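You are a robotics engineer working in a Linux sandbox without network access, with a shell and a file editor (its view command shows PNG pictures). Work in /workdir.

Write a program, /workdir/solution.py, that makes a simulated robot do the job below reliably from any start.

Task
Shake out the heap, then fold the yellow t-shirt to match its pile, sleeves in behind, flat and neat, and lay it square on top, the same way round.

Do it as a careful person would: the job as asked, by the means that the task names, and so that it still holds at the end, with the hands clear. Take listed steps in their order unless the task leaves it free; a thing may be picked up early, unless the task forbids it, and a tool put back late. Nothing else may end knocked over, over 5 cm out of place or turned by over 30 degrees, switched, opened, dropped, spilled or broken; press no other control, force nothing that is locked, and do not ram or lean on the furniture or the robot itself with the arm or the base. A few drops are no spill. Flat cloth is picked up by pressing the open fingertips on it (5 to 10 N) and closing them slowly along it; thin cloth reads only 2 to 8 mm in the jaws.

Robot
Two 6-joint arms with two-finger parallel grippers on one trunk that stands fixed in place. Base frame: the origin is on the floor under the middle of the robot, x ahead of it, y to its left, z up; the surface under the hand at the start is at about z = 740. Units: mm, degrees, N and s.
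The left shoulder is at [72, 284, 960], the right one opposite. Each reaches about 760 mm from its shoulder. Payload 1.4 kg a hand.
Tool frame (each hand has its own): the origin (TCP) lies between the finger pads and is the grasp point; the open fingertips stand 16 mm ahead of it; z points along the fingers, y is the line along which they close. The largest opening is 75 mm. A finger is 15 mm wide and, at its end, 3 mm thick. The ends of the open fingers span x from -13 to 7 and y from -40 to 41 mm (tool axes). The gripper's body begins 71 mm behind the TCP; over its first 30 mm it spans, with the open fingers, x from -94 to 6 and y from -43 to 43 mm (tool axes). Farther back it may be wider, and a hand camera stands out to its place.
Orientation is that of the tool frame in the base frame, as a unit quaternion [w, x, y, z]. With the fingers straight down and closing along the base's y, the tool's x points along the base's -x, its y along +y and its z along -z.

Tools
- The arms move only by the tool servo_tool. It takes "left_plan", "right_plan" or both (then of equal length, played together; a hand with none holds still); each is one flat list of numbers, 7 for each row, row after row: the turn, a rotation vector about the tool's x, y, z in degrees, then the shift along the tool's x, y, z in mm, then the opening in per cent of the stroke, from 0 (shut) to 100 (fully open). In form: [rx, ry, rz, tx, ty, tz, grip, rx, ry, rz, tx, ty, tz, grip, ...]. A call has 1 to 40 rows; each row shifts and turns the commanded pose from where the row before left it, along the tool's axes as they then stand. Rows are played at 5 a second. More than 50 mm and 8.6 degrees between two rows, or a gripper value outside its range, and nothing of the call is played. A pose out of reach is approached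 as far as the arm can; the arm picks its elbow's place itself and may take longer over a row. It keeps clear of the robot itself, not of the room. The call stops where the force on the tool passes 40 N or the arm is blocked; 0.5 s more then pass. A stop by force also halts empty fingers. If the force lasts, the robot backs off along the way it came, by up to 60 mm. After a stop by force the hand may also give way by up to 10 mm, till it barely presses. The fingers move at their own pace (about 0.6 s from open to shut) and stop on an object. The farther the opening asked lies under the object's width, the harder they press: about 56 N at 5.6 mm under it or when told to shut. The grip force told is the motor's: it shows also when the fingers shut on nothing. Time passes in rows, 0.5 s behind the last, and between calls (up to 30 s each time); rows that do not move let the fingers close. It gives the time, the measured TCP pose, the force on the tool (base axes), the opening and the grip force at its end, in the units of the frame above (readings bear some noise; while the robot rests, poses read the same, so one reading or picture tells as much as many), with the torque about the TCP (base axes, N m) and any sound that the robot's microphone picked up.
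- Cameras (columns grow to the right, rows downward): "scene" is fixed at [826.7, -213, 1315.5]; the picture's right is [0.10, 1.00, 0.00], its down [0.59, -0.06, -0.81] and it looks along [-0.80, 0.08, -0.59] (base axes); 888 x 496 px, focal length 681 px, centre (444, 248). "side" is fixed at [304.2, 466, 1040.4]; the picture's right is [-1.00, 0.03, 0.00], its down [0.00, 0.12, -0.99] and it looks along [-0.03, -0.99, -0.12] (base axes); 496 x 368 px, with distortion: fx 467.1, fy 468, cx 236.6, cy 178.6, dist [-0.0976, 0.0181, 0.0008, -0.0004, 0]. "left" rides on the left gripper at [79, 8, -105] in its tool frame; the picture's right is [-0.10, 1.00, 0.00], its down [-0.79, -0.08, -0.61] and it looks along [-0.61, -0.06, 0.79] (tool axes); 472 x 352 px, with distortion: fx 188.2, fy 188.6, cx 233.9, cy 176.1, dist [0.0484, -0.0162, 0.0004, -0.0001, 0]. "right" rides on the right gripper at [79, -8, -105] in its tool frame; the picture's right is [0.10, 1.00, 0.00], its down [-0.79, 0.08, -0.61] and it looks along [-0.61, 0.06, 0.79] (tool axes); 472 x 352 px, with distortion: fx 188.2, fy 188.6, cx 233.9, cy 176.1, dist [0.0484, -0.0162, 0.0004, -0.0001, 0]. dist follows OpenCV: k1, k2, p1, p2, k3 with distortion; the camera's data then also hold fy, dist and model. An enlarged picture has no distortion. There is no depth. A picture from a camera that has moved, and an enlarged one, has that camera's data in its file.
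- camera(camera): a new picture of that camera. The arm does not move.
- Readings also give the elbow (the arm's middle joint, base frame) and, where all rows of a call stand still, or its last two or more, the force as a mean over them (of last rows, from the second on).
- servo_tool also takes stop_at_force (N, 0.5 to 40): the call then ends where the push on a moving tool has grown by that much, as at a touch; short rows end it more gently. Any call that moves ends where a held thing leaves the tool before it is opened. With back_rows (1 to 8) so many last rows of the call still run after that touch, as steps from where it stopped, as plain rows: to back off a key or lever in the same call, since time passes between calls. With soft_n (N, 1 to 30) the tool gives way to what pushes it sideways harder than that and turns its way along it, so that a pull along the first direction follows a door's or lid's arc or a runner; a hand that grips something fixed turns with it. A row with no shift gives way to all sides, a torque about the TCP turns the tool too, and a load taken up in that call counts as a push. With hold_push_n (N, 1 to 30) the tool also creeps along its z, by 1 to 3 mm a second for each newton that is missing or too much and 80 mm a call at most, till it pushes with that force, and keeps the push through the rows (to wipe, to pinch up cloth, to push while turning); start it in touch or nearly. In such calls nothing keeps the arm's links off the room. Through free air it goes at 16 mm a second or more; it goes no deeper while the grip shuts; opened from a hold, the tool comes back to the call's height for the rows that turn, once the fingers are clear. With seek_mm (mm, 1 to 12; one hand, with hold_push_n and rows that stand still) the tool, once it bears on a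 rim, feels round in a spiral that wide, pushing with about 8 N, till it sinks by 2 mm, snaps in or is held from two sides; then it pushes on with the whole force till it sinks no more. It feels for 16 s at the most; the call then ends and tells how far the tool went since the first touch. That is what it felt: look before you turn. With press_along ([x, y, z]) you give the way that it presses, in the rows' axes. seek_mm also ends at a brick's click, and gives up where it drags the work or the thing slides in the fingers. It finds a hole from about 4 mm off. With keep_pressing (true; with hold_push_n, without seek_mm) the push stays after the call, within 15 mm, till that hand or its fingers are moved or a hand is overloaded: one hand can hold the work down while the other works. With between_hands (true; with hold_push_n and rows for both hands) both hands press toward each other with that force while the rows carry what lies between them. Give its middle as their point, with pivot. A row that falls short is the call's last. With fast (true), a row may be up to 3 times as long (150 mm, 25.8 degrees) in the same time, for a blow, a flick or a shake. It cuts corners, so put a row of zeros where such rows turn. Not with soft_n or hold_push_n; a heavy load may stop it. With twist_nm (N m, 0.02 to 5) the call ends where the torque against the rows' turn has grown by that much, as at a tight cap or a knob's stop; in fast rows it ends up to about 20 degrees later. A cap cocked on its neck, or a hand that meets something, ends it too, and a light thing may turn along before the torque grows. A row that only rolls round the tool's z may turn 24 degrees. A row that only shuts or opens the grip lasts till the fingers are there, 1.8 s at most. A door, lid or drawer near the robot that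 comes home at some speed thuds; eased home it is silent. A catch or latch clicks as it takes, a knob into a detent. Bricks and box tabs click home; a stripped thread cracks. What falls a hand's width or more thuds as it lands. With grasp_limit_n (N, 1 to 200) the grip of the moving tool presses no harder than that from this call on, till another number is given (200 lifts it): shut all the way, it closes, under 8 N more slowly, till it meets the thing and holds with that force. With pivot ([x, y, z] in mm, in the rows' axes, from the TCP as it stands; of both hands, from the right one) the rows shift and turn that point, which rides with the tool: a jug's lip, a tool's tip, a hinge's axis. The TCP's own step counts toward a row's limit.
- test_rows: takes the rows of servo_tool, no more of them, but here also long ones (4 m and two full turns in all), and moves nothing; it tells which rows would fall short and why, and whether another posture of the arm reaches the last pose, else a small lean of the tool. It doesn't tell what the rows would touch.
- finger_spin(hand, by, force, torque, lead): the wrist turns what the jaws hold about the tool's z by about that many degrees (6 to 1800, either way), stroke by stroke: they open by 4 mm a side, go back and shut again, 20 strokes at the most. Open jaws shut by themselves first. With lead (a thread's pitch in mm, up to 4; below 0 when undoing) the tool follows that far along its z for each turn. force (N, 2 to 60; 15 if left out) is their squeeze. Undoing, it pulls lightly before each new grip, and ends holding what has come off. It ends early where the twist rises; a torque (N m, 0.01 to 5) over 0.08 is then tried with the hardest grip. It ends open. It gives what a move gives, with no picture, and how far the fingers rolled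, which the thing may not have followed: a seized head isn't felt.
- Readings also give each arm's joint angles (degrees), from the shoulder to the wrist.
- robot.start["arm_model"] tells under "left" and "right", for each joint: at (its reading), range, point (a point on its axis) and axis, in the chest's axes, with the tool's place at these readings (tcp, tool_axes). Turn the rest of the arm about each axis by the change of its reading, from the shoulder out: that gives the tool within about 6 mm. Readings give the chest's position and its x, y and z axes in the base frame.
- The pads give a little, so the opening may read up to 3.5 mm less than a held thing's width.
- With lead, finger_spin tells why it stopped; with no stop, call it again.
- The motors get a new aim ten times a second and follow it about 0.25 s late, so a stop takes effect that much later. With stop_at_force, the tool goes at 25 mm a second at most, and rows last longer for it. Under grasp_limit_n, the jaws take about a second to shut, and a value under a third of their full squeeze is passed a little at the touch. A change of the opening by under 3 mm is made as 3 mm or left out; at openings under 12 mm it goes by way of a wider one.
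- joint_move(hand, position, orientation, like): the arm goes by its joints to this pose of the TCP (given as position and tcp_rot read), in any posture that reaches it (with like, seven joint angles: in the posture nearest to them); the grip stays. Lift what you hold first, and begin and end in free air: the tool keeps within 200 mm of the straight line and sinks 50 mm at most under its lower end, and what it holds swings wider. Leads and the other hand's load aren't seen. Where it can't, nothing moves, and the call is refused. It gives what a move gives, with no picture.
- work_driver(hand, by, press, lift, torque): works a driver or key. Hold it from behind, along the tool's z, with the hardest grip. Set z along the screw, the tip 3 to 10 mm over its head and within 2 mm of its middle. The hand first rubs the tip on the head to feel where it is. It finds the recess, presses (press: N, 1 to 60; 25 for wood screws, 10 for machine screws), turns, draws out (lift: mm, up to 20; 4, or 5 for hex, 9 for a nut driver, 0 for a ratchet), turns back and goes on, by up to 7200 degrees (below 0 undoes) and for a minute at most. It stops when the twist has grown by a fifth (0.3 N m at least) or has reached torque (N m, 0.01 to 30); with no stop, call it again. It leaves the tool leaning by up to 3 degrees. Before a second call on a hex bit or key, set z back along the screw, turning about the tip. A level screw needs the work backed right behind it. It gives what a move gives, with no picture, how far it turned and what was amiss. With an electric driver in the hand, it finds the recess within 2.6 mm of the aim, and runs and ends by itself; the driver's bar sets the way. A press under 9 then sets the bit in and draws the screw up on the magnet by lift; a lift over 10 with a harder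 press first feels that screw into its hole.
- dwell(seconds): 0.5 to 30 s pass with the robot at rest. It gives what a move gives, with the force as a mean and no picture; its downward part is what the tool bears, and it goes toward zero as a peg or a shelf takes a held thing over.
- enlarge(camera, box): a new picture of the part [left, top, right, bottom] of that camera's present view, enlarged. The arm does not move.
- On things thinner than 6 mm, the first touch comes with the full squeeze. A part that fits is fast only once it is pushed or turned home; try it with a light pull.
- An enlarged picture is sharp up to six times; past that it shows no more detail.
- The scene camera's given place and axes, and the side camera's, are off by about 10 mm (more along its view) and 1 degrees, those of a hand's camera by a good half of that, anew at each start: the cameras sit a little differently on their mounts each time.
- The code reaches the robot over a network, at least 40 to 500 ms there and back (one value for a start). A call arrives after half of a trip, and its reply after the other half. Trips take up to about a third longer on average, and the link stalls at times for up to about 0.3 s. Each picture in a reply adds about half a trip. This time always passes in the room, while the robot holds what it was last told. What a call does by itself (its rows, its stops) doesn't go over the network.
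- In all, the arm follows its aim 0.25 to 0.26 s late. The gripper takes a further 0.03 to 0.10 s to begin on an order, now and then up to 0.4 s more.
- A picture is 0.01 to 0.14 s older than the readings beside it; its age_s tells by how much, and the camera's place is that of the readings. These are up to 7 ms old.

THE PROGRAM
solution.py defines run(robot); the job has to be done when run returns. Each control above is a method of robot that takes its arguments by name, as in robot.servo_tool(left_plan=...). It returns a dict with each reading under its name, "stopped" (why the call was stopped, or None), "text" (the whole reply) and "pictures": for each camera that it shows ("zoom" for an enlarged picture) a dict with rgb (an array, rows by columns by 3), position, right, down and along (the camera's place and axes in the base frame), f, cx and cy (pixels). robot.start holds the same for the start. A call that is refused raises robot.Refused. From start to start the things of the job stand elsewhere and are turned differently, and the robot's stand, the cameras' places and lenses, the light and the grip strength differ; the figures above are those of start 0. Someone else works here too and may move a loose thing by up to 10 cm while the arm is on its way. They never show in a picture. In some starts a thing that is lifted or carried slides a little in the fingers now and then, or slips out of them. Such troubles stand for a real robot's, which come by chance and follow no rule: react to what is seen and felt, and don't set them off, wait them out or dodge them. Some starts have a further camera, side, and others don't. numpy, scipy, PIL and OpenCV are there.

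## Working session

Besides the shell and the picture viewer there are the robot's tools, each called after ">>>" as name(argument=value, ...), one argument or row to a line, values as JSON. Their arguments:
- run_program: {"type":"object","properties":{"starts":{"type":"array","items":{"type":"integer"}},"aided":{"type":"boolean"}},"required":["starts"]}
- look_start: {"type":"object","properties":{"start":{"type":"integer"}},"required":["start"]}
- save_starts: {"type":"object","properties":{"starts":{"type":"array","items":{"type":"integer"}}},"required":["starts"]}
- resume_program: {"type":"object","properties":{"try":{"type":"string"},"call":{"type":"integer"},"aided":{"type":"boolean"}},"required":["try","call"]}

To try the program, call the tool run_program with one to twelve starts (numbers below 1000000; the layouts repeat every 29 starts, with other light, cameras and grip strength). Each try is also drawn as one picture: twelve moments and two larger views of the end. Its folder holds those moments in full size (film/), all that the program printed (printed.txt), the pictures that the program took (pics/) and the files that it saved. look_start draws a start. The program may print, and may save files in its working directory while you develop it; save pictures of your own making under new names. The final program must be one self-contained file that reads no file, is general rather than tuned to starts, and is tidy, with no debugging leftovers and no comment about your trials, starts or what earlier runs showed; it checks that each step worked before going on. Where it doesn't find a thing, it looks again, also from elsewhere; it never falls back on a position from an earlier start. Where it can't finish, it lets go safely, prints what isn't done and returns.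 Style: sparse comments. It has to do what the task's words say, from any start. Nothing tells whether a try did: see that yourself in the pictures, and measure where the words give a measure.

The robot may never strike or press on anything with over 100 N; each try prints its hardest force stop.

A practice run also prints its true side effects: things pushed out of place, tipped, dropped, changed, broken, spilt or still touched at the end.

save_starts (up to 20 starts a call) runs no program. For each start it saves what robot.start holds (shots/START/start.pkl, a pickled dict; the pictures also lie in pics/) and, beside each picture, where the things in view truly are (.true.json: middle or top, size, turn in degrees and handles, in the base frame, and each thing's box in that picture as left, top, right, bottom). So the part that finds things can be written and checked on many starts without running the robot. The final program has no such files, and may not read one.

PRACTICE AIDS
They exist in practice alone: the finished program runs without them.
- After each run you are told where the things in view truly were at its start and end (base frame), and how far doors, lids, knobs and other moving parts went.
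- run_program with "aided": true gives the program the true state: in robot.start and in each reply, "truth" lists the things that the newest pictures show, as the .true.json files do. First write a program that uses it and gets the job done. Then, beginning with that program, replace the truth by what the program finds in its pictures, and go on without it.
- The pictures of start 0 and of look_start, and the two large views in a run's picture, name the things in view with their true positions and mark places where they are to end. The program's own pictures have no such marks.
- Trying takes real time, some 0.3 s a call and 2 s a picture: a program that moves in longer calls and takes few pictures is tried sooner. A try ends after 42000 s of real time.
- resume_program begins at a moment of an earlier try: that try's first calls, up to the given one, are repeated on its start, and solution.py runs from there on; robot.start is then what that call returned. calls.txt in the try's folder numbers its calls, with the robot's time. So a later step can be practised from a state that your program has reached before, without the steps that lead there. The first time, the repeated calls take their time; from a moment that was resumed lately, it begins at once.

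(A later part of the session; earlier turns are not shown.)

```bash
cd /workdir/dev && cat p_geo.py p_rig.py
```

```text
import copy
import itertools
import re
from collections import namedtuple
from contextlib import suppress

import cv2
import numpy as np
from scipy import ndimage
from scipy.optimize import least_squares, minimize
from scipy.spatial.distance import cdist
from scipy.spatial.transform import Rotation

TABLE = 740.0
X, Y, UP = np.eye(3)
BASE = {"left": np.array([60.0, 300.0, 960.0]), "right": np.array([60.0, -300.0, 960.0])}
UPPER, FORE, ELBOW_KINK = 264.0, 252.2, 13.76
LINKS = np.array([[0, 0, UPPER], [-60.0, 0, 245.0], [0, 0, 74.0]])
# A hand's position is the point between its fingertips; all offsets are in tool axes.
TCP_TO_TIP = np.array([-3.0, 0.0, 16.0])
WRIST_TO_TIP = np.array([41.0, 0.0, 182.4])
FINGERTIPS = np.array([[7.3, -40.0, 0.0], [7.3, 40.0, 0.0]])


class Failed(Exception):
    pass


class Stopped(Failed):
    pass


class OutOfReach(Failed):
    pass


# ---------------------------------------------------------------- geometry

def unit(v):
    v = np.asarray(v, float)
    return v / (np.linalg.norm(v) + 1e-12)


def rot(axis, deg):
    if np.ndim(deg):
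        return turned(np.outer(deg, unit(axis)))
    return cv2.Rodrigues(unit(axis) * np.radians(deg))[0]


def rotvec(R):
    return np.degrees(Rotation.from_matrix(R).as_rotvec())


def turned(deg):
    return Rotation.from_rotvec(np.radians(deg)).as_matrix()


def heading(v):
    return np.degrees(np.arctan2(v[1], v[0]))


def toward(deg):
    return np.array([np.cos(np.radians(deg)), np.sin(np.radians(deg))])


def wrap(deg, period=360.0):
    return (deg + period / 2) % period - period / 2


def left_of(v):
    return np.array([-v[1], v[0]])


def at(xy, height=0.0):
    return np.array([xy[0], xy[1], TABLE + height])


def radial(hand, p):
    return heading(np.asarray(p[:2]) - BASE[hand][:2])


def axes_of(hand, p, stance):
    """Tool axes for a stance: (lean outward from straight down, lean sideways, roll)."""
    lean, side, roll = stance
    return rot(UP, radial(hand, p)) @ rot(Y, 180 - lean) @ rot(X, -side) @ rot(UP, roll)


def stance_of(hand, p, R):
    M = rot(UP, -radial(hand, p)) @ R
    lean = np.degrees(np.arctan2(M[0, 2], -M[2, 2]))
    return np.array([lean, np.degrees(np.arcsin(np.clip(M[1, 2], -1, 1))), np.degrees(np.arctan2(M[1, 0], M[1, 1]))])


def forward(hand, q):
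    R = rot(UP, q[0])
    p = BASE[hand] + R @ [20.0, 0, 0]
    for angle, link in zip(q[1:4], LINKS):
        R = R @ rot(Y, angle)
        p = p + R @ link
    R = R @ rot(X, -q[4]) @ rot(UP, q[5])
    return p + R @ WRIST_TO_TIP, R


def inverse(hand, p, R):
    """Joint angles for a pose (or many), and by how many mm the arm could still stretch."""
    wx, wy, wz = (p - R @ WRIST_TO_TIP - BASE[hand]).T
    base = np.arctan2(wy, wx)
    x, y, up = np.moveaxis(R, (-2, -1), (0, 1))
    out, across = x * np.cos(base) + y * np.sin(base), y * np.cos(base) - x * np.sin(base)
    pitch = np.arctan2(out[2], up[2]) % (2 * np.pi)
    r = np.hypot(wx, wy) - 20 - 74 * np.sin(pitch)
    h = wz - 74 * np.cos(pitch)
    d = np.hypot(r, h)
    bend = np.arccos(np.clip((d * d - UPPER ** 2 - FORE ** 2) / (2 * UPPER * FORE), -1, 1))
    shoulder = np.arctan2(r, h) - np.arctan2(FORE * np.sin(bend), UPPER + FORE * np.cos(bend))
    elbow = bend + np.radians(ELBOW_KINK)
    unrolled = out * np.cos(pitch) - up * np.sin(pitch)
    wrist = pitch - shoulder - elbow, np.arcsin(np.clip(across[2], -1, 1)), np.arctan2(-unrolled[1], unrolled[0])
    return np.degrees([base, shoulder, elbow, *wrist]), UPPER + FORE - d


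def slack(hand, p, R):
    """Margin to the nearest limit of reach or of a joint; negative when out of reach."""
    q, spare = inverse(hand, p, R)
    return np.min([0.7 * spare, 118 - q[1], q[1] + 55, 155 - q[2], 88 - abs(q[3]), 88 - abs(q[4]), 116 - abs(q[5])], axis=0)


# ---------------------------------------------------------------- cameras

def orthonormal(M):
    u, _, vt = np.linalg.svd(M)
    return u @ vt


def nominal_mount(hand):
    s = 1.0 if hand == "left" else -1.0
    axes = np.array([[-0.0995 * s, 0.995, 0.0], [-0.787, -0.079 * s, -0.612], [-0.609, -0.061 * s, 0.791]])
    return np.array([82.0, 7.5 * s, -121.0]), orthonormal(axes.T)


class View:
    def __init__(self, picture, hand):
        self.hand = hand
        self.rgb = np.ascontiguousarray(picture["rgb"])
        self.K = np.array([[picture["f"], 0, picture["cx"]], [0, picture.get("fy", picture["f"]), picture["cy"]], [0, 0, 1.0]])
        self.dist = np.zeros(5) if picture.get("dist") is None else np.asarray(picture["dist"], float)
        self.p = np.asarray(picture["position"], float)
        self.R = orthonormal(np.column_stack([picture["right"], picture["down"], picture["along"]]))
        place, axes = nominal_mount(hand)
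        tool = self.R @ axes.T
        self.q = inverse(hand, self.p - tool @ place, tool)[0]

    def project(self, points):
        c = (np.asarray(points, float) - self.p) @ self.R
        z = np.maximum(c[..., 2], 1e-6)
        x, y = c[..., 0] / z, c[..., 1] / z
        r2 = x * x + y * y
        k1, k2, p1, p2 = self.dist[:4]
        s = 1 + k1 * r2 + k2 * r2 * r2
        u = self.K[0, 0] * (x * s + 2 * p1 * x * y + p2 * (r2 + 2 * x * x)) + self.K[0, 2]
        v = self.K[1, 1] * (y * s + p1 * (r2 + 2 * y * y) + 2 * p2 * x * y) + self.K[1, 2]
        return np.where((r2 < 2.6)[..., None], np.stack([u, v], -1), -1000.0)

    def bearings(self, pixels):
        xy = cv2.undistortPoints(np.asarray(pixels, float).reshape(-1, 1, 2), self.K, self.dist).reshape(-1, 2)
        b = np.column_stack([xy, np.ones(len(xy))])
        return b / np.linalg.norm(b, axis=1, keepdims=True)

    def on_plane(self, pixels, height=0.0):
        rays = self.bearings(pixels) @ self.R.T if len(pixels) else np.zeros((0, 3))
        return self.p[:2] + rays[:, :2] * ((TABLE + height - self.p[2]) / np.minimum(rays[:, 2:], -1e-3))


class Calibration:
    """Joint offsets, sag under gravity and the camera's seat, found from the hand's own pictures."""

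    SPREAD = np.r_[1.5, 0.03, 0.8, 1.8, 1.5, 3.5, [7.0] * 3, [0.4] * 3, 0.02, [0.15] * 3]
    MEAN = np.r_[np.zeros(14), 0.6, -0.55]

    def __init__(self, hand):
        self.hand = hand
        self.x = self.MEAN.copy()
        self.clear = self.colour = None

    def error(self, q):
        s, e, w, yaw = np.radians(q[1:5])
        hand = np.sin(s + e + w) * np.cos(yaw)
        fore = np.sin(s + e - 0.24) + 0.4 * hand
        load = np.array([np.sin(s) + 0.7 * fore, fore, hand, -np.cos(s + e + w) * np.sin(yaw)])
        return self.x[:6] + np.r_[0.0, self.x[12:] * load, 0.0]

    def true_pose(self, p, R):
        q = inverse(self.hand, p, R)[0]
        return forward(self.hand, q + self.error(q))

    def read_pose(self, p, R):
        q = inverse(self.hand, p, R)[0]
        return forward(self.hand, q - self.error(q))

    def mount(self):
        place, axes = nominal_mount(self.hand)
        return place + self.x[6:9], turned(self.x[9:12]) @ axes

    def correct(self, view):
        p, R = forward(self.hand, view.q + self.error(view.q))
        place, axes = self.mount()
        view.p, view.R, view.clear, view.colour = p + R @ place, R @ axes, self.clear, self.colour
        return view


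def calibrate(cals, views):
    """Fits both arms at once so that their pictures agree; the right arm's base defines the frame."""
    tips = {}
    for hand, cal in cals.items():
        own = [v for v in views if v.hand == hand]
        gripper = gripper_mask(own)
        cal.clear = ndimage.binary_erosion(~gripper, iterations=4)
        cal.colour = table_colour(own, cal.clear)
        tips[hand] = own[0].bearings(fingertips(gripper))
    i, j, a, b = matches(views, cals)

    def residuals(x):
        rest = [x[len(x) // 2] * 50]
        for (hand, cal), part in zip(cals.items(), np.split(x, 2)):
            cal.x = part
            place, axes = cal.mount()
            rest += [*np.cross(FINGERTIPS - place, tips[hand] @ axes.T).ravel() * 3, *(part - cal.MEAN) / cal.SPREAD * 3]
        for v in views:
            cals[v.hand].correct(v)
        P, R = np.array([v.p for v in views]), np.array([v.R for v in views])
        ra, rb = np.einsum("nij,nj->ni", R[i], a), np.einsum("nij,nj->ni", R[j], b)
        na, nb = np.cross(P[i] - P[j], ra), np.cross(P[i] - P[j], rb)
        return 190 * np.sum(na * rb, 1) / np.sqrt(np.sum(na * na + nb * nb, 1) + 1), rest

    x = np.tile(Calibration.MEAN, 2)
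    for scale in (4.0, 1.5, 0.7):
        def robust(x):
            off, rest = residuals(x)
            return np.r_[np.sign(off) * scale * np.sqrt(np.log1p((off / scale) ** 2)), rest]
        x = least_squares(robust, x, x_scale=np.tile(Calibration.SPREAD, 2), max_nfev=8).x
    return np.percentile(np.abs(residuals(x)[0]), 40)


def gripper_mask(views):
    """The hand's own parts: what is dark in all the views and joins the lower edge, but not the upper third."""
    light = np.percentile([cv2.GaussianBlur(v.rgb, (3, 3), 0).max(2) for v in views], 85, axis=0)
    h, w = light.shape
    own, room = np.percentile(light[-h // 4:, w // 3:-w // 3], 35), np.percentile(light[:h // 3], 30)
    for share in (0.48, 0.4, 0.32, 0.24, 0.16):
        labels, _ = ndimage.label(light < own + share * (room - own))
        mask = ndimage.binary_fill_holes(labels == np.bincount(labels[-h // 5:, w // 3:-w // 3].ravel())[1:].argmax() + 1)
        if not mask[:h // 3].any():
            apart = np.abs(np.diff(fingertips(mask), axis=0))[0]
            if 0.42 < apart[0] / views[0].K[0, 0] < 0.75 and 0.03 < apart[1] / apart[0] < 0.15:
                return mask
    raise Failed("a hand camera does not show its fingers")


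def fingertips(gripper):
    top = np.where(gripper.any(0), gripper.argmax(0), len(gripper))
    middle = int(np.mean(np.nonzero(top < top.min() + 60)))
    tips = []
    for side in (np.arange(middle), np.arange(middle, len(top))):
        row = top[side].min()
        tips.append([side[top[side] <= row + 2].mean(), row - 1.0])
    return np.array(tips)


def matches(views, cals):
    sift = cv2.SIFT_create(1200, contrastThreshold=0.008)
    found = []
    for v in views:
        points, d = sift.detectAndCompute(cv2.cvtColor(v.rgb, cv2.COLOR_RGB2GRAY), cals[v.hand].clear.astype(np.uint8))
        found.append((v.bearings(np.array([k.pt for k in points]) - 0.25), np.sqrt(d / d.sum(1, keepdims=True))))
    pairs = []
    for i, (bi, di) in enumerate(found):
        for j, (bj, dj) in enumerate(found[:i]):
            m = np.array([(a.queryIdx, a.trainIdx) for a, b in cv2.BFMatcher().knnMatch(di, dj, k=2) if a.distance < 0.78 * b.distance])
            if len(m) < 12:
                continue
            a, b = bi[m[:, 0]], bj[m[:, 1]]
            _, good = cv2.findEssentialMat(a[:, :2] / a[:, 2:], b[:, :2] / b[:, 2:], np.eye(3), cv2.RANSAC, 0.999, 1 / 190)
            if good is not None and good.sum() >= 10:
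                keep = np.nonzero(good.ravel())[0]
                keep = keep[::1 + len(keep) // 50]
                pairs += [(i, j, a[k], b[k]) for k in keep]
    if len(pairs) < 100:
        raise Failed("too few landmarks to calibrate the hand camera")
    return [np.array(column) for column in zip(*pairs)]


# ---------------------------------------------------------------- moving

BULK = np.array([[82.0, 0, -121], [9, -30, -87], [9, 30, -87], [-80, -30, -90], [-80, 30, -90]])
LEANS = np.array([1.5 * k * sign for k in range(70) for sign in (1, -1)])
BEAM = 175.0
SPHERES = np.array([[-41.0, 0, -140], [-41, 0, -105], [0, 0, -55], [0, 0, -12], [75, 0, -121], [30, 0, -121]])
RADII = np.r_[63, 63, 92, [63.0] * 21, 58, 58, 32, 24, 30, 28]


def reachable(hand, p, R, front=None):
    """Whether the arm takes these poses with its camera and body clear of the table and of the beam that bears the arms."""
    parts = np.asarray(p)[..., None, :] + BULK @ np.swapaxes(R, -1, -2)
    clear = parts[..., 2] > min(TABLE, np.min(p[..., 2])) + 18
    if front is not None:
        clear |= parts[..., :2] @ front[:2] < front[2] - 35
    clear &= (parts[..., 0] > BEAM) | (parts[..., 2] > 930)
    return (slack(hand, p, R) >= 3) & clear.all(-1)


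def lean_for(hand, p, stance, front):
    """The stance, leaning as nearly as it does, in which the arm reaches p; None if there is none."""
    leans = np.clip(stance[0] + LEANS, -50, 100)
    for most in (108, 90):
        side, roll = np.clip(stance[1:], [-75, -most], [75, most])
        good = reachable(hand, p, axes_of(hand, p, (leans, side, roll)), front)
        if good.any():
            return np.array([leans[good.argmax()], side, roll])


def within_reach(hand, p, stance, front):
    """The nearest pose that the arm reaches: first by leaning the tool, then by falling short."""
    p = np.array(p, float)
    for _ in range(80):
        found = lean_for(hand, p, stance, front)
        if found is not None:
            return p, found
        out = p - BASE[hand]
        p = p + 4 * (X if p[0] < BEAM + 40 else unit(out) * np.sign(400 - np.linalg.norm(out)))
    raise Failed("a pose lies out of reach")


def skeleton(hand, p, R):
    """The middles of spheres that cover the arm and the hand."""
    q = inverse(hand, p, R)[0]
    M = rot(UP, q[0])
    joints = [BASE[hand] - 70 * UP, BASE[hand] + 20 * M[:, 0]]
    for angle, link in zip(q[1:4], LINKS):
        M = M @ rot(Y, angle)
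        joints.append(joints[-1] + M @ link)
    return np.vstack([*np.linspace(joints[:-1], joints[1:], 6), p + SPHERES @ R.T])


def clearance(arms, overlap=0):
    """The gap between two skeletons; the hands are slimmer than their spheres, which may overlap."""
    gaps = cdist(*arms) - RADII - RADII[:, None]
    gaps[-len(SPHERES):, -len(SPHERES):] += overlap
    return gaps.min()


def beam_gap(arm):
    gaps = np.hypot(*np.maximum(arm[:, ::2] - [BEAM - 5, 840], 0).T) - RADII
    return gaps[arm[:, 0] > 100].min()


def gap(poses):
    return clearance([skeleton(h, *poses[h]) for h in BASE], 18)


def polar(hand, head, radius, z):
    return np.r_[BASE[hand][:2] + radius * toward(head), z]


class Rig:
    def __init__(self, robot):
        self.robot, self.last = robot, robot.start
        self.cal = {h: Calibration(h) for h in BASE}
        self.front = None
        self.command = {h: self.reading(h) for h in BASE}
        self.grip = {h: min(100.0, robot.start[h + "_opening"] / 0.75) for h in BASE}

    def reading(self, hand):
        w, x, y, z = self.last[hand + "_tcp_rot"]
        R = Rotation.from_quat([x, y, z, w]).as_matrix()
        return self.last[hand + "_position"] + R @ TCP_TO_TIP, R

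    def position(self, hand):
        return self.cal[hand].true_pose(*self.reading(hand))[0]

    def target(self, hand):
        p, R = self.cal[hand].true_pose(*self.command[hand])
        return p, stance_of(hand, p, R)

    def lag(self, hand):
        return self.position(hand) - self.target(hand)[0]

    def force(self, hand):
        return np.array(self.last[hand + "_ft_force"], float)

    def opening(self, hand):
        return self.last[hand + "_opening"]

    def plan(self, paths, speed, turn):
        """Pose and grip of each hand, step by step. A path's points are (position, stance, grip); None keeps the one before."""
        now, steps = {h: np.r_[(*self.target(h), self.grip[h])] for h in paths}, []
        for points in zip(*paths.values()):
            ends = {}
            for h, (p, stance, grip, *_) in zip(paths, points):
                p, stance = within_reach(h, now[h][:3] if p is None else p, now[h][3:6] if stance is None else stance, self.front)
                ends[h] = np.r_[p, stance, now[h][6] if grip is None else grip]
            count = max([1, *points[0][3:]] + [np.linalg.norm((ends[h] - now[h])[:3]) / speed for h in paths]
                        + [(np.linalg.norm((ends[h] - now[h])[3:6])) / turn for h in paths])
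            for k in np.linspace(0, 1, int(np.ceil(count - 0.05)) + 1)[1:]:
                steps.append(self.step({h: now[h] + k * (ends[h] - now[h]) for h in paths}))
            now = ends
        return steps

    def step(self, states):
        """Poses and grips for one step; the left hand leans farther where it has to duck under the right arm."""
        options = []
        for duck in (0, 5, 10, 17, 25, 35):
            options.append({})
            for h, state in states.items():
                p, stance = within_reach(h, state[:3], state[3:6] + duck * X * (h == "left"), self.front)
                options[-1][h] = self.cal[h].read_pose(p, axes_of(h, p, stance)), state[6]
            if self.gap_at(options[-1]) > 16:
                return options[-1]
        best = max(options, key=self.gap_at)
        if self.gap_at(best) < min(-4, gap(self.command) - 5):
            raise Stopped("the arms would come too close")
        return best

    def gap_at(self, step):
        return gap({**self.command, **{h: pose for h, (pose, _) in step.items()}})

    def rows(self, steps):
        """The steps split as finely as the robot asks, and the servo rows for as many as one call takes."""
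        now, fine, rows = dict(self.command), [], {h: [] for h in steps[0]}
        for step in steps:
            moves = {h: (p - now[h][0], rotvec(now[h][1].T @ R)) for h, ((p, R), _) in step.items()}
            parts = 1 + int(np.max(np.linalg.norm(list(moves.values()), axis=2) / [140, 25]))
            for _ in range(parts):
                for h, move in moves.items():
                    (p, R), (shift, spin) = now[h], np.divide(move, parts)
                    rows[h].append([*spin, *(R.T @ shift + TCP_TO_TIP - turned(spin) @ TCP_TO_TIP), step[h][1]])
                    now[h] = p + shift, R @ turned(spin)
                fine.append({h: (now[h], step[h][1]) for h in step})
        return fine, {h + "_plan": np.ravel(r[:40]).tolist() for h, r in rows.items()}

    def room(self, **paths):
        """The least gap between the arms on the way."""
        try:
            return min(map(self.gap_at, self.plan(paths, 55.0, 12.0)))
        except Failed:
            return -np.inf

    def possible(self, **paths):
        try:
            return "fall short" not in self.robot.test_rows(**self.rows(self.plan(paths, 110.0, 24.0))[1])["text"]
        except (Failed, self.robot.Refused):
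            return False

    def go(self, speed=60.0, turn=12.0, guard=None, **paths):
        """Moves one or both hands; raises Stopped if the motion is cut short."""
        steps = self.plan(paths, speed, turn)
        while steps:
            steps, plans = self.rows(steps)
            rows = np.reshape(list(plans.values()), (-1, 7))
            fast = np.linalg.norm(rows[:, :3], axis=1).max() > 8.5 or np.linalg.norm(rows[:, 3:6], axis=1).max() > 49
            self.last = self.robot.servo_tool(fast=bool(fast), **plans, **({"stop_at_force": guard} if guard else {}))
            short = re.search(r"as far as the arm can: row (\d+).*short by ([\d.]+) mm", self.last["text"])
            done = min(int(short.group(1)) if short else 40, len(steps))
            for h, (pose, grip) in steps[done - 1].items():
                self.command[h], self.grip[h] = pose, grip
            if why := self.last["stopped"]:
                for h in paths:
                    self.grip[h] = 0.0 if self.opening(h) < 12 else min(100.0, self.opening(h) / 0.75)
                    self.settle(h)
                raise Stopped(why)
            for h in re.findall(r"(left|right) hand out of reach", self.last["text"]):
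                self.settle(h)
            if short and float(short.group(2)) > 20:
                raise Stopped("a pose was out of reach")
            steps = steps[done:]

    def settle(self, hand):
        """Commands the pose in which the hand stands, since after a motion was cut short the command is not known."""
        self.command[hand] = self.reading(hand)
        with suppress(self.robot.Refused):
            self.last = self.robot.joint_move(hand=hand, position=self.last[hand + "_position"], orientation=self.last[hand + "_tcp_rot"],
                                              like=self.last[hand + "_joint angles"])

    def view(self, hand):
        return self.cal[hand].correct(View(self.robot.camera(camera=hand)["pictures"][hand], hand))

    def look(self, hand, p, stance):
        self.go(**{hand: [(p, stance, 100), (None, None, None)]})
        return self.view(hand)

    def park(self, hand):
        self.go(**{hand: [(PARKED[hand], (10, 0, 0), 100)]})

    def calibrate(self):
        self.park("left")
        views = [self.look("right", polar("right", *pose[:3]), pose[3:]) for pose in SURVEY["right"]]
        self.park("right")
        views += [self.look("left", polar("left", *pose[:3]), pose[3:]) for pose in SURVEY["left"]]
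        self.park("left")
        self.fit = calibrate(self.cal, views)
        return views


PARKED = {"left": np.array([310.0, 290.0, 985.0]), "right": np.array([280.0, -400.0, 995.0])}
# heading, radius, height; lean, side lean, roll
SURVEY = {
    "right": [(-30, 230, 985, 0, 0, 0), (-25, 330, 995, 5, 15, -50), (-22, 465, 955, 10, 20, -95), (-8, 545, 935, 25, 0, -60),
              (5, 570, 965, 35, -15, 0), (22, 485, 985, 22, -15, 50), (25, 365, 995, 10, -25, 95), (10, 265, 1025, 10, 0, 45),
              (0, 310, 1125, 32, 0, 0), (15, 175, 965, 15, 20, -20), (-15, 205, 925, 10, -20, 25), (0, 325, 925, -15, 0, 0)],
    "left": [(-45, 385, 985, 15, 0, 0), (-42, 525, 965, 25, -20, 60), (-48, 590, 965, 35, -10, 100), (-55, 610, 950, 40, 10, 10),
             (-62, 550, 975, 28, 20, -50), (-62, 445, 1035, 25, 10, -95), (-55, 410, 1115, 38, -15, -20), (-52, 485, 895, 15, 0, 25)],
}
```

```bash
cd /workdir/dev && cat p_see.py
```

```text
# ---------------------------------------------------------------- seeing

CELL = 2.0
ORIGIN = np.array([-40.0, -880.0])
GRID = ORIGIN + CELL * np.stack(np.meshgrid(np.arange(540), np.arange(560), indexing="ij"), -1)


def chroma(rgb):
    logs = np.log(cv2.GaussianBlur(rgb.astype(np.float32), (0, 0), 0.8) + 4)
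    return logs[..., :2] - logs[..., 1:]


def table_colour(views, clear):
    tints = np.vstack([chroma(v.rgb)[clear][::7] for v in views])
    colour = np.median(tints[tints[:, 0] < np.percentile(tints[:, 0], 20)], axis=0)
    for _ in range(4):
        colour = tints[np.linalg.norm(tints - colour, axis=1) < 0.06].mean(0)
    return colour


def classes(view):
    """Per pixel, from 0 to 1: yellow cloth, bare table, red print, blue print."""
    a, b = np.moveaxis(chroma(view.rgb) - view.colour, -1, 0)
    soft = lambda x: np.clip(0.5 + x / 0.08, 0, 1)
    yellow = soft(np.minimum.reduce([a - 0.19, b - 0.05, 0.32 + 0.6 * b - a]))
    table = soft(np.minimum(0.15 - a, b + 0.12))
    return np.dstack([yellow, table, soft(a - 0.62 - 0.7 * np.maximum(b, 0)), soft(np.minimum(-0.27 - b, 0.45 - a))]).astype(np.float32)


def disc(mm):
    size = 2 * int(mm / CELL) + 1
    return cv2.getStructuringElement(cv2.MORPH_ELLIPSE, (size, size))


def grown(mask, mm):
    return (cv2.dilate if mm > 0 else cv2.erode)(mask.astype(np.uint8), disc(abs(mm))) > 0


def pieces(mask, least=1500.0):
    labels, count = ndimage.label(mask)
    areas = np.bincount(labels.ravel())[1:] * CELL ** 2
    return [labels == k + 1 for k in np.argsort(-areas) if areas[k] >= least]


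def sample(field, points):
    cells = np.moveaxis((np.asarray(points, float) - ORIGIN) / CELL, -1, 0)
    return ndimage.map_coordinates(field.astype(np.float32), cells.reshape(2, -1), order=1, mode="nearest").reshape(cells.shape[1:])


def outline(mask):
    contours, _ = cv2.findContours(mask.astype(np.uint8), cv2.RETR_EXTERNAL, cv2.CHAIN_APPROX_NONE)
    return ORIGIN + CELL * max(contours, key=len)[:, 0, ::-1]


def inside(polygon):
    cells = ((np.asarray(polygon) - ORIGIN) / CELL)[:, ::-1]
    return cv2.fillPoly(np.zeros(GRID.shape[:2], np.uint8), [np.round(cells * 8).astype(np.int32)], 1, shift=3) > 0


class TopView:
    """The views drawn onto a level plane. Cloth is what no good view sees as bare table."""

    def __init__(self, views, height=3.0):
        plane = np.dstack([GRID, np.full(GRID.shape[:2], TABLE + height)]).astype(np.float32)
        layers, steep = [], []
        for v in views:
            u, w = np.moveaxis(v.project(plane).astype(np.float32), -1, 0)
            layers.append(cv2.remap(np.dstack([classes(v), v.rgb]), u, w, cv2.INTER_LINEAR))
            ray = plane - v.p
            span = np.linalg.norm(ray, axis=-1)
            steep.append(cv2.remap(v.clear.astype(np.uint8), u, w, cv2.INTER_NEAREST) * (ray[..., 2] / span) ** 2 * 400 / span)
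        layers, steep = np.array(layers), np.array(steep, np.float32)
        weight = (steep / (steep.max(0) + 1e-6)) ** 8
        blend = np.einsum("vij,vijc->ijc", weight, layers) / (weight.sum(0)[..., None] + 1e-6)
        self.quality = steep.max(0)
        self.rgb = blend[..., 4:]
        good = steep > 0.3 * self.quality
        self.table = np.max(layers[..., 1] * good, axis=0) > 0.5
        self.surely_table = np.sum((layers[..., 1] > 0.5) * good, axis=0) > 0.8 * good.sum(0)
        self.yellow, self.red, self.blue = (blend[..., k] > 0.5 for k in (0, 2, 3))
        body = grown(grown((self.yellow | self.blue | self.red) & ~self.table, -3), 3)
        self.cloth = ndimage.binary_fill_holes(grown(grown(body, 6), -6)) & ~self.table


def patch(view, xy, reach, height):
    """The square of a level plane around xy as a view shows it (1 for cloth, -1 for table, else 0), and its points."""
    points = ORIGIN + CELL * (np.stack(np.mgrid[-reach:reach + 1, -reach:reach + 1], -1) + np.round((xy - ORIGIN) / CELL))
    u, w = np.moveaxis(view.project(np.dstack([points, np.full(points.shape[:2], TABLE + height)])).astype(np.float32), -1, 0)
    kinds = classes(view)
    lit = view.rgb.max(2) > 0.25 * np.percentile(view.rgb, 90)
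    return cv2.remap((kinds[..., 0] - kinds[..., 1]) * lit, u, w, cv2.INTER_LINEAR), points


def best_shift(score, cost):
    search = len(score) // 2
    shifts = CELL * np.stack(np.mgrid[-search:search + 1, -search:search + 1], -1)
    best = np.unravel_index(np.argmax(score - (shifts ** 2).sum(-1) * cost), score.shape)
    return shifts[best], score[best]


def misplacement(view, mask, xy, height=3.0):
    """How far the cloth near xy, as a close view shows it, lies from where it was mapped, and how well the two then agree."""
    seen, points = patch(view, xy, 39, height)
    seen = seen[11:-11, 11:-11]
    shift, score = best_shift(cv2.matchTemplate(2 * sample(mask, points) - 1, seen, cv2.TM_CCORR) / (np.abs(seen).sum() + 50), 1e-4)
    return -shift, score


def align(views, mask):
    """Shifts a row of views so that each shows the edges of the flat cloth where its neighbour does."""
    layers, shifts = [], [np.zeros(2)]
    for v in views:
        seen, points = patch(v, GRID[mask].mean(0), 150, 3)
        layers.append(seen * (np.linalg.norm(points - v.p[:2], axis=-1) < v.p[2] - TABLE))
    near = sample(grown(mask, 24), points)
    for first, second in zip(layers, layers[1:]):
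        weight = near * abs(second) * grown(grown(abs(first) > 0.5, 8), -28)
        score = -cv2.matchTemplate(first, second[10:-10, 10:-10], cv2.TM_SQDIFF, mask=weight[10:-10, 10:-10])
        shifts.append(shifts[-1] + best_shift(score, 0.4)[0])
    for v, shift in zip(views, shifts - np.mean(shifts, axis=0)):
        v.p = v.p + np.r_[shift, 0]


def to_rim(mask, xy, way):
    steps = np.arange(0, 100, 1.0)
    return steps[np.r_[sample(mask, xy + np.outer(steps[:-1], way)) < 0.5, True].argmax()]


def from_rim(mask, xy, way, depth):
    return xy + way * (to_rim(mask, xy, way) - depth)


def extreme(points, direction, depth=23.0):
    """The middle of the cloth that lies farthest along a direction."""
    reach = points @ unit(direction)
    tip = points[reach.argmax()]
    return points[(reach > reach.max() - depth) & (np.linalg.norm(points - tip, axis=1) < 100)].mean(0)


def cap(points, tip, depth):
    """The middle of the cloth that lies nearest to a tip."""
    away = np.linalg.norm(points - tip, axis=1)
    return points[away < away.min() + depth].mean(0)


def tip_pairs(mask, lowest):
    """Pairs of tips of a tangled shirt. Two sleeves, or both ends of the hem, cost least: no armpit or long crease parts them."""
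    rim = outline(mask)[::3]
    fill = sample(cv2.filter2D(mask.astype(np.float32), -1, disc(65) / disc(65).sum()), rim) + np.linspace(0, 1e-3, len(rim))
    tips = np.nonzero((fill <= np.where(cdist(rim, rim) < 90, fill, 1).min(1)) & (fill < 0.39))[0]
    for a, b in itertools.permutations(tips, 2):
        arc = (a + np.arange((b - a) % len(rim) + 1)) % len(rim)
        length, outward = np.linalg.norm(rim[a] - rim[b]), left_of(unit(rim[a] - rim[b]))
        hull = cv2.convexHull(np.float32([*rim[arc], *(rim[arc] - 500 * outward)]))
        notch = max(cv2.pointPolygonTest(hull, tuple(p), True) for p in rim[arc])
        crease = length > 320 and ((rim[arc] - rim[a]) @ outward).max() < 30
        blunt, passed = np.maximum(fill[[a, b]] - 0.31, 0).sum(), np.maximum(0.35 - fill[np.intersect1d(arc[1:-1], tips)], 0).sum()
        if length > 150:
            yield min(notch / 16, 2.5) + 2 * crease + 35 * (blunt + passed) + 3 * max(0, -outward @ lowest) ** 2, rim[[a, b]]


def distances(mask):
    """Signed distance to the mask's edge, positive outside."""
    inner, outer = (cv2.distanceTransform(m.astype(np.uint8), cv2.DIST_L2, 5) for m in (mask, ~mask))
    return CELL * np.where(mask, 0.5 - inner, outer - 0.5)


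# Half the outline of a flat t-shirt: across from its middle, and down from beside the neck.
HALF = np.array([(0, 15), (30, 12), (48, 0), (125, 38), (230, 100), (176, 168), (145, 152), (145, 390), (0, 390)], float)
EDGES = ("neck", "neck", "shoulder", "sleeve", "sleeve", "sleeve", "side", "hem")
HEM = HALF[7]
TRACE = [(name, sign, p * [sign, 1]) for sign in (1, -1) for name, a, b in zip(EDGES, HALF, HALF[1:])
         for p in np.linspace(a, b, int(np.linalg.norm(b - a) / 12) + 1, endpoint=False)]
PART, SIDE, POINTS = (np.array(column) for column in zip(*TRACE))


class Shape:
    """A flat t-shirt's place on the table."""

    def __init__(self, neck, down):
        self.neck, self.down, self.across = np.asarray(neck, float), unit(down), left_of(unit(down))

    def place(self, points):
        return self.neck + np.asarray(points, float) @ [self.across, self.down]

    def local(self, points):
        return (points - self.neck) @ np.transpose([self.across, self.down])

    def misfit(self, points):
        return np.minimum(np.abs(self.off[points]), 20).sum() / max(1, points.sum())

    def area(self):
        return inside(self.place(np.vstack([HALF, HALF[::-1] * [-1, 1]])))


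def fit_shirt(mask, axis):
    """The flat t-shirt, lying roughly along that heading, whose outline follows the mask best."""
    field, middle = distances(mask), np.array([0.0, 190.0])
    weight = np.where(PART == "sleeve", 0.5, 1.0)
    centres = GRID[mask].mean(0) + np.mgrid[-72:73:12, -72:73:12].reshape(2, -1).T

    def cost(centres, angle, limit):
        shape = Shape((0, 0), toward(angle))
        off = np.abs(sample(field, centres[:, None] + shape.place(POINTS - middle)))
        return np.minimum(off, limit) @ weight / weight.sum()

    angles = axis + np.r_[-36:37:6, 144:217:6]
    coarse = np.array([cost(centres, angle, 30) for angle in angles])
    starts = np.argsort(coarse.min(1))[:6]
    best = min((minimize(lambda x: cost(x[None, :2], x[2], 20)[0], x, method="Nelder-Mead",
                         options=dict(initial_simplex=x + np.vstack([np.zeros(3), np.diag([6, 6, 3])]), xatol=0.3, fatol=0.02))
                for x in (np.r_[centres[coarse[k].argmin()], angles[k]] for k in starts)), key=lambda r: r.fun)
    shape = Shape(best.x[:2] - toward(best.x[2]) * middle[1], toward(best.x[2]))
    shape.off, shape.share = sample(field, shape.place(POINTS)), mask.sum() / shape.area().sum()
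    shape.error = shape.misfit(SIDE != 0) + 30 * (mask & ~shape.area()).sum() / mask.sum()
    return shape


def refit(shape, mask, sides):
    """The shape followed by its neck, its hem and the sides that still lie open."""
    field, points = distances(mask), POINTS[(abs(POINTS[:, 0]) < 66) | np.isin(SIDE, sides)]
    weight = np.where(points[:, 1] < 20, 4, 1)
    moved = lambda x: Shape(shape.neck + x[:2], toward(heading(shape.down) + x[2]))
    best = minimize(lambda x: np.minimum(np.abs(sample(field, moved(x).place(points))), 20) @ weight / weight.sum(), np.zeros(3), method="Nelder-Mead",
                    options=dict(initial_simplex=np.vstack([np.zeros(3), np.diag([8, 8, 3])]), xatol=0.3, fatol=0.02))
    return moved(best.x)


def front_edge(surface):
    """The table's edge that faces the robot, as a unit normal into the table and its distance."""
    rim = outline(surface)
    best = 0
    for angle in np.arange(-80, 80, 0.5):
        into = toward(angle)
        facing = rim[(sample(surface, rim + 25 * into) > 0.5) & (sample(surface, rim - 25 * into) < 0.5)]
        counts = np.convolve(np.histogram(facing @ into, np.arange(150, 600, 2))[0], np.ones(4), "same")
        if counts.max() > best:
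            best, points = counts.max(), facing[np.abs(facing @ into - 150 - 2 * counts.argmax()) < 6]
    normal = np.linalg.svd(points - points.mean(0), full_matrices=False)[2][1]
    normal *= np.sign(normal @ points[0])
    return np.r_[normal, np.mean(points @ normal)]


class Box:
    """A folded shirt's outline: its middle, the way its collar points, its width and its length."""

    def __init__(self, mask, collar):
        rim = outline(mask)
        angle = cv2.minAreaRect(rim.astype(np.float32))[2]
        self.collar = toward(heading(collar) + wrap(angle - heading(collar), 90))
        self.across = left_of(self.collar)
        low, high = np.percentile(rim @ np.transpose([self.across, self.collar]), [6, 94], axis=0)
        self.middle = (low + high) / 2 @ [self.across, self.collar]
        self.size = high - low
        self.fill = mask.sum() * CELL ** 2 / np.prod(self.size)

    def place(self, across, along):
        return self.middle + across * self.across + along * self.collar

    def moved(self, middle, turn):
        box = copy.copy(self)
        box.middle, box.collar = middle, toward(heading(self.collar) + turn)
        box.across = left_of(box.collar)
        return box

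    def turn_to(self, other):
        return wrap(heading(other.collar) - heading(self.collar))

    def between(self, other, k):
        return self.moved(self.middle + k * (other.middle - self.middle), k * self.turn_to(other))


def nearest(masks, xy):
    if not masks:
        raise Failed("no yellow cloth is to be seen")
    return min(masks, key=lambda m: np.linalg.norm(GRID[m].mean(0) - xy))


def measure(views, near, height, collar, other):
    """The outline of a flat stack of cloth: what covers both the table and the plane of its top, less the other cloth if they touch."""
    low, top = TopView(views, 0.2 * height), TopView(views, 0.8 * height)
    for cloth in (low.cloth & top.cloth, low.cloth & top.cloth & ~grown(other, 6)):
        mask = nearest(pieces(grown(grown(cloth, -8), 8), 12000), near)
        if mask.sum() * CELL ** 2 < 50000:
            break
    red, blue = (GRID[layer & mask] for layer in (top.red, top.blue))
    if collar is None:
        if min(len(red), len(blue)) < 20:
            raise Failed("the print on the pile is not to be seen")
        collar = left_of(np.linalg.svd(blue - blue.mean(0), full_matrices=False)[2][0])
        collar *= np.sign(collar @ (red.mean(0) - blue.mean(0)))
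    box = Box(mask, collar)
    box.mask, box.red, box.hidden = mask, red, GRID[grown(mask, 8) & (top.quality == 0)]
    return box
```

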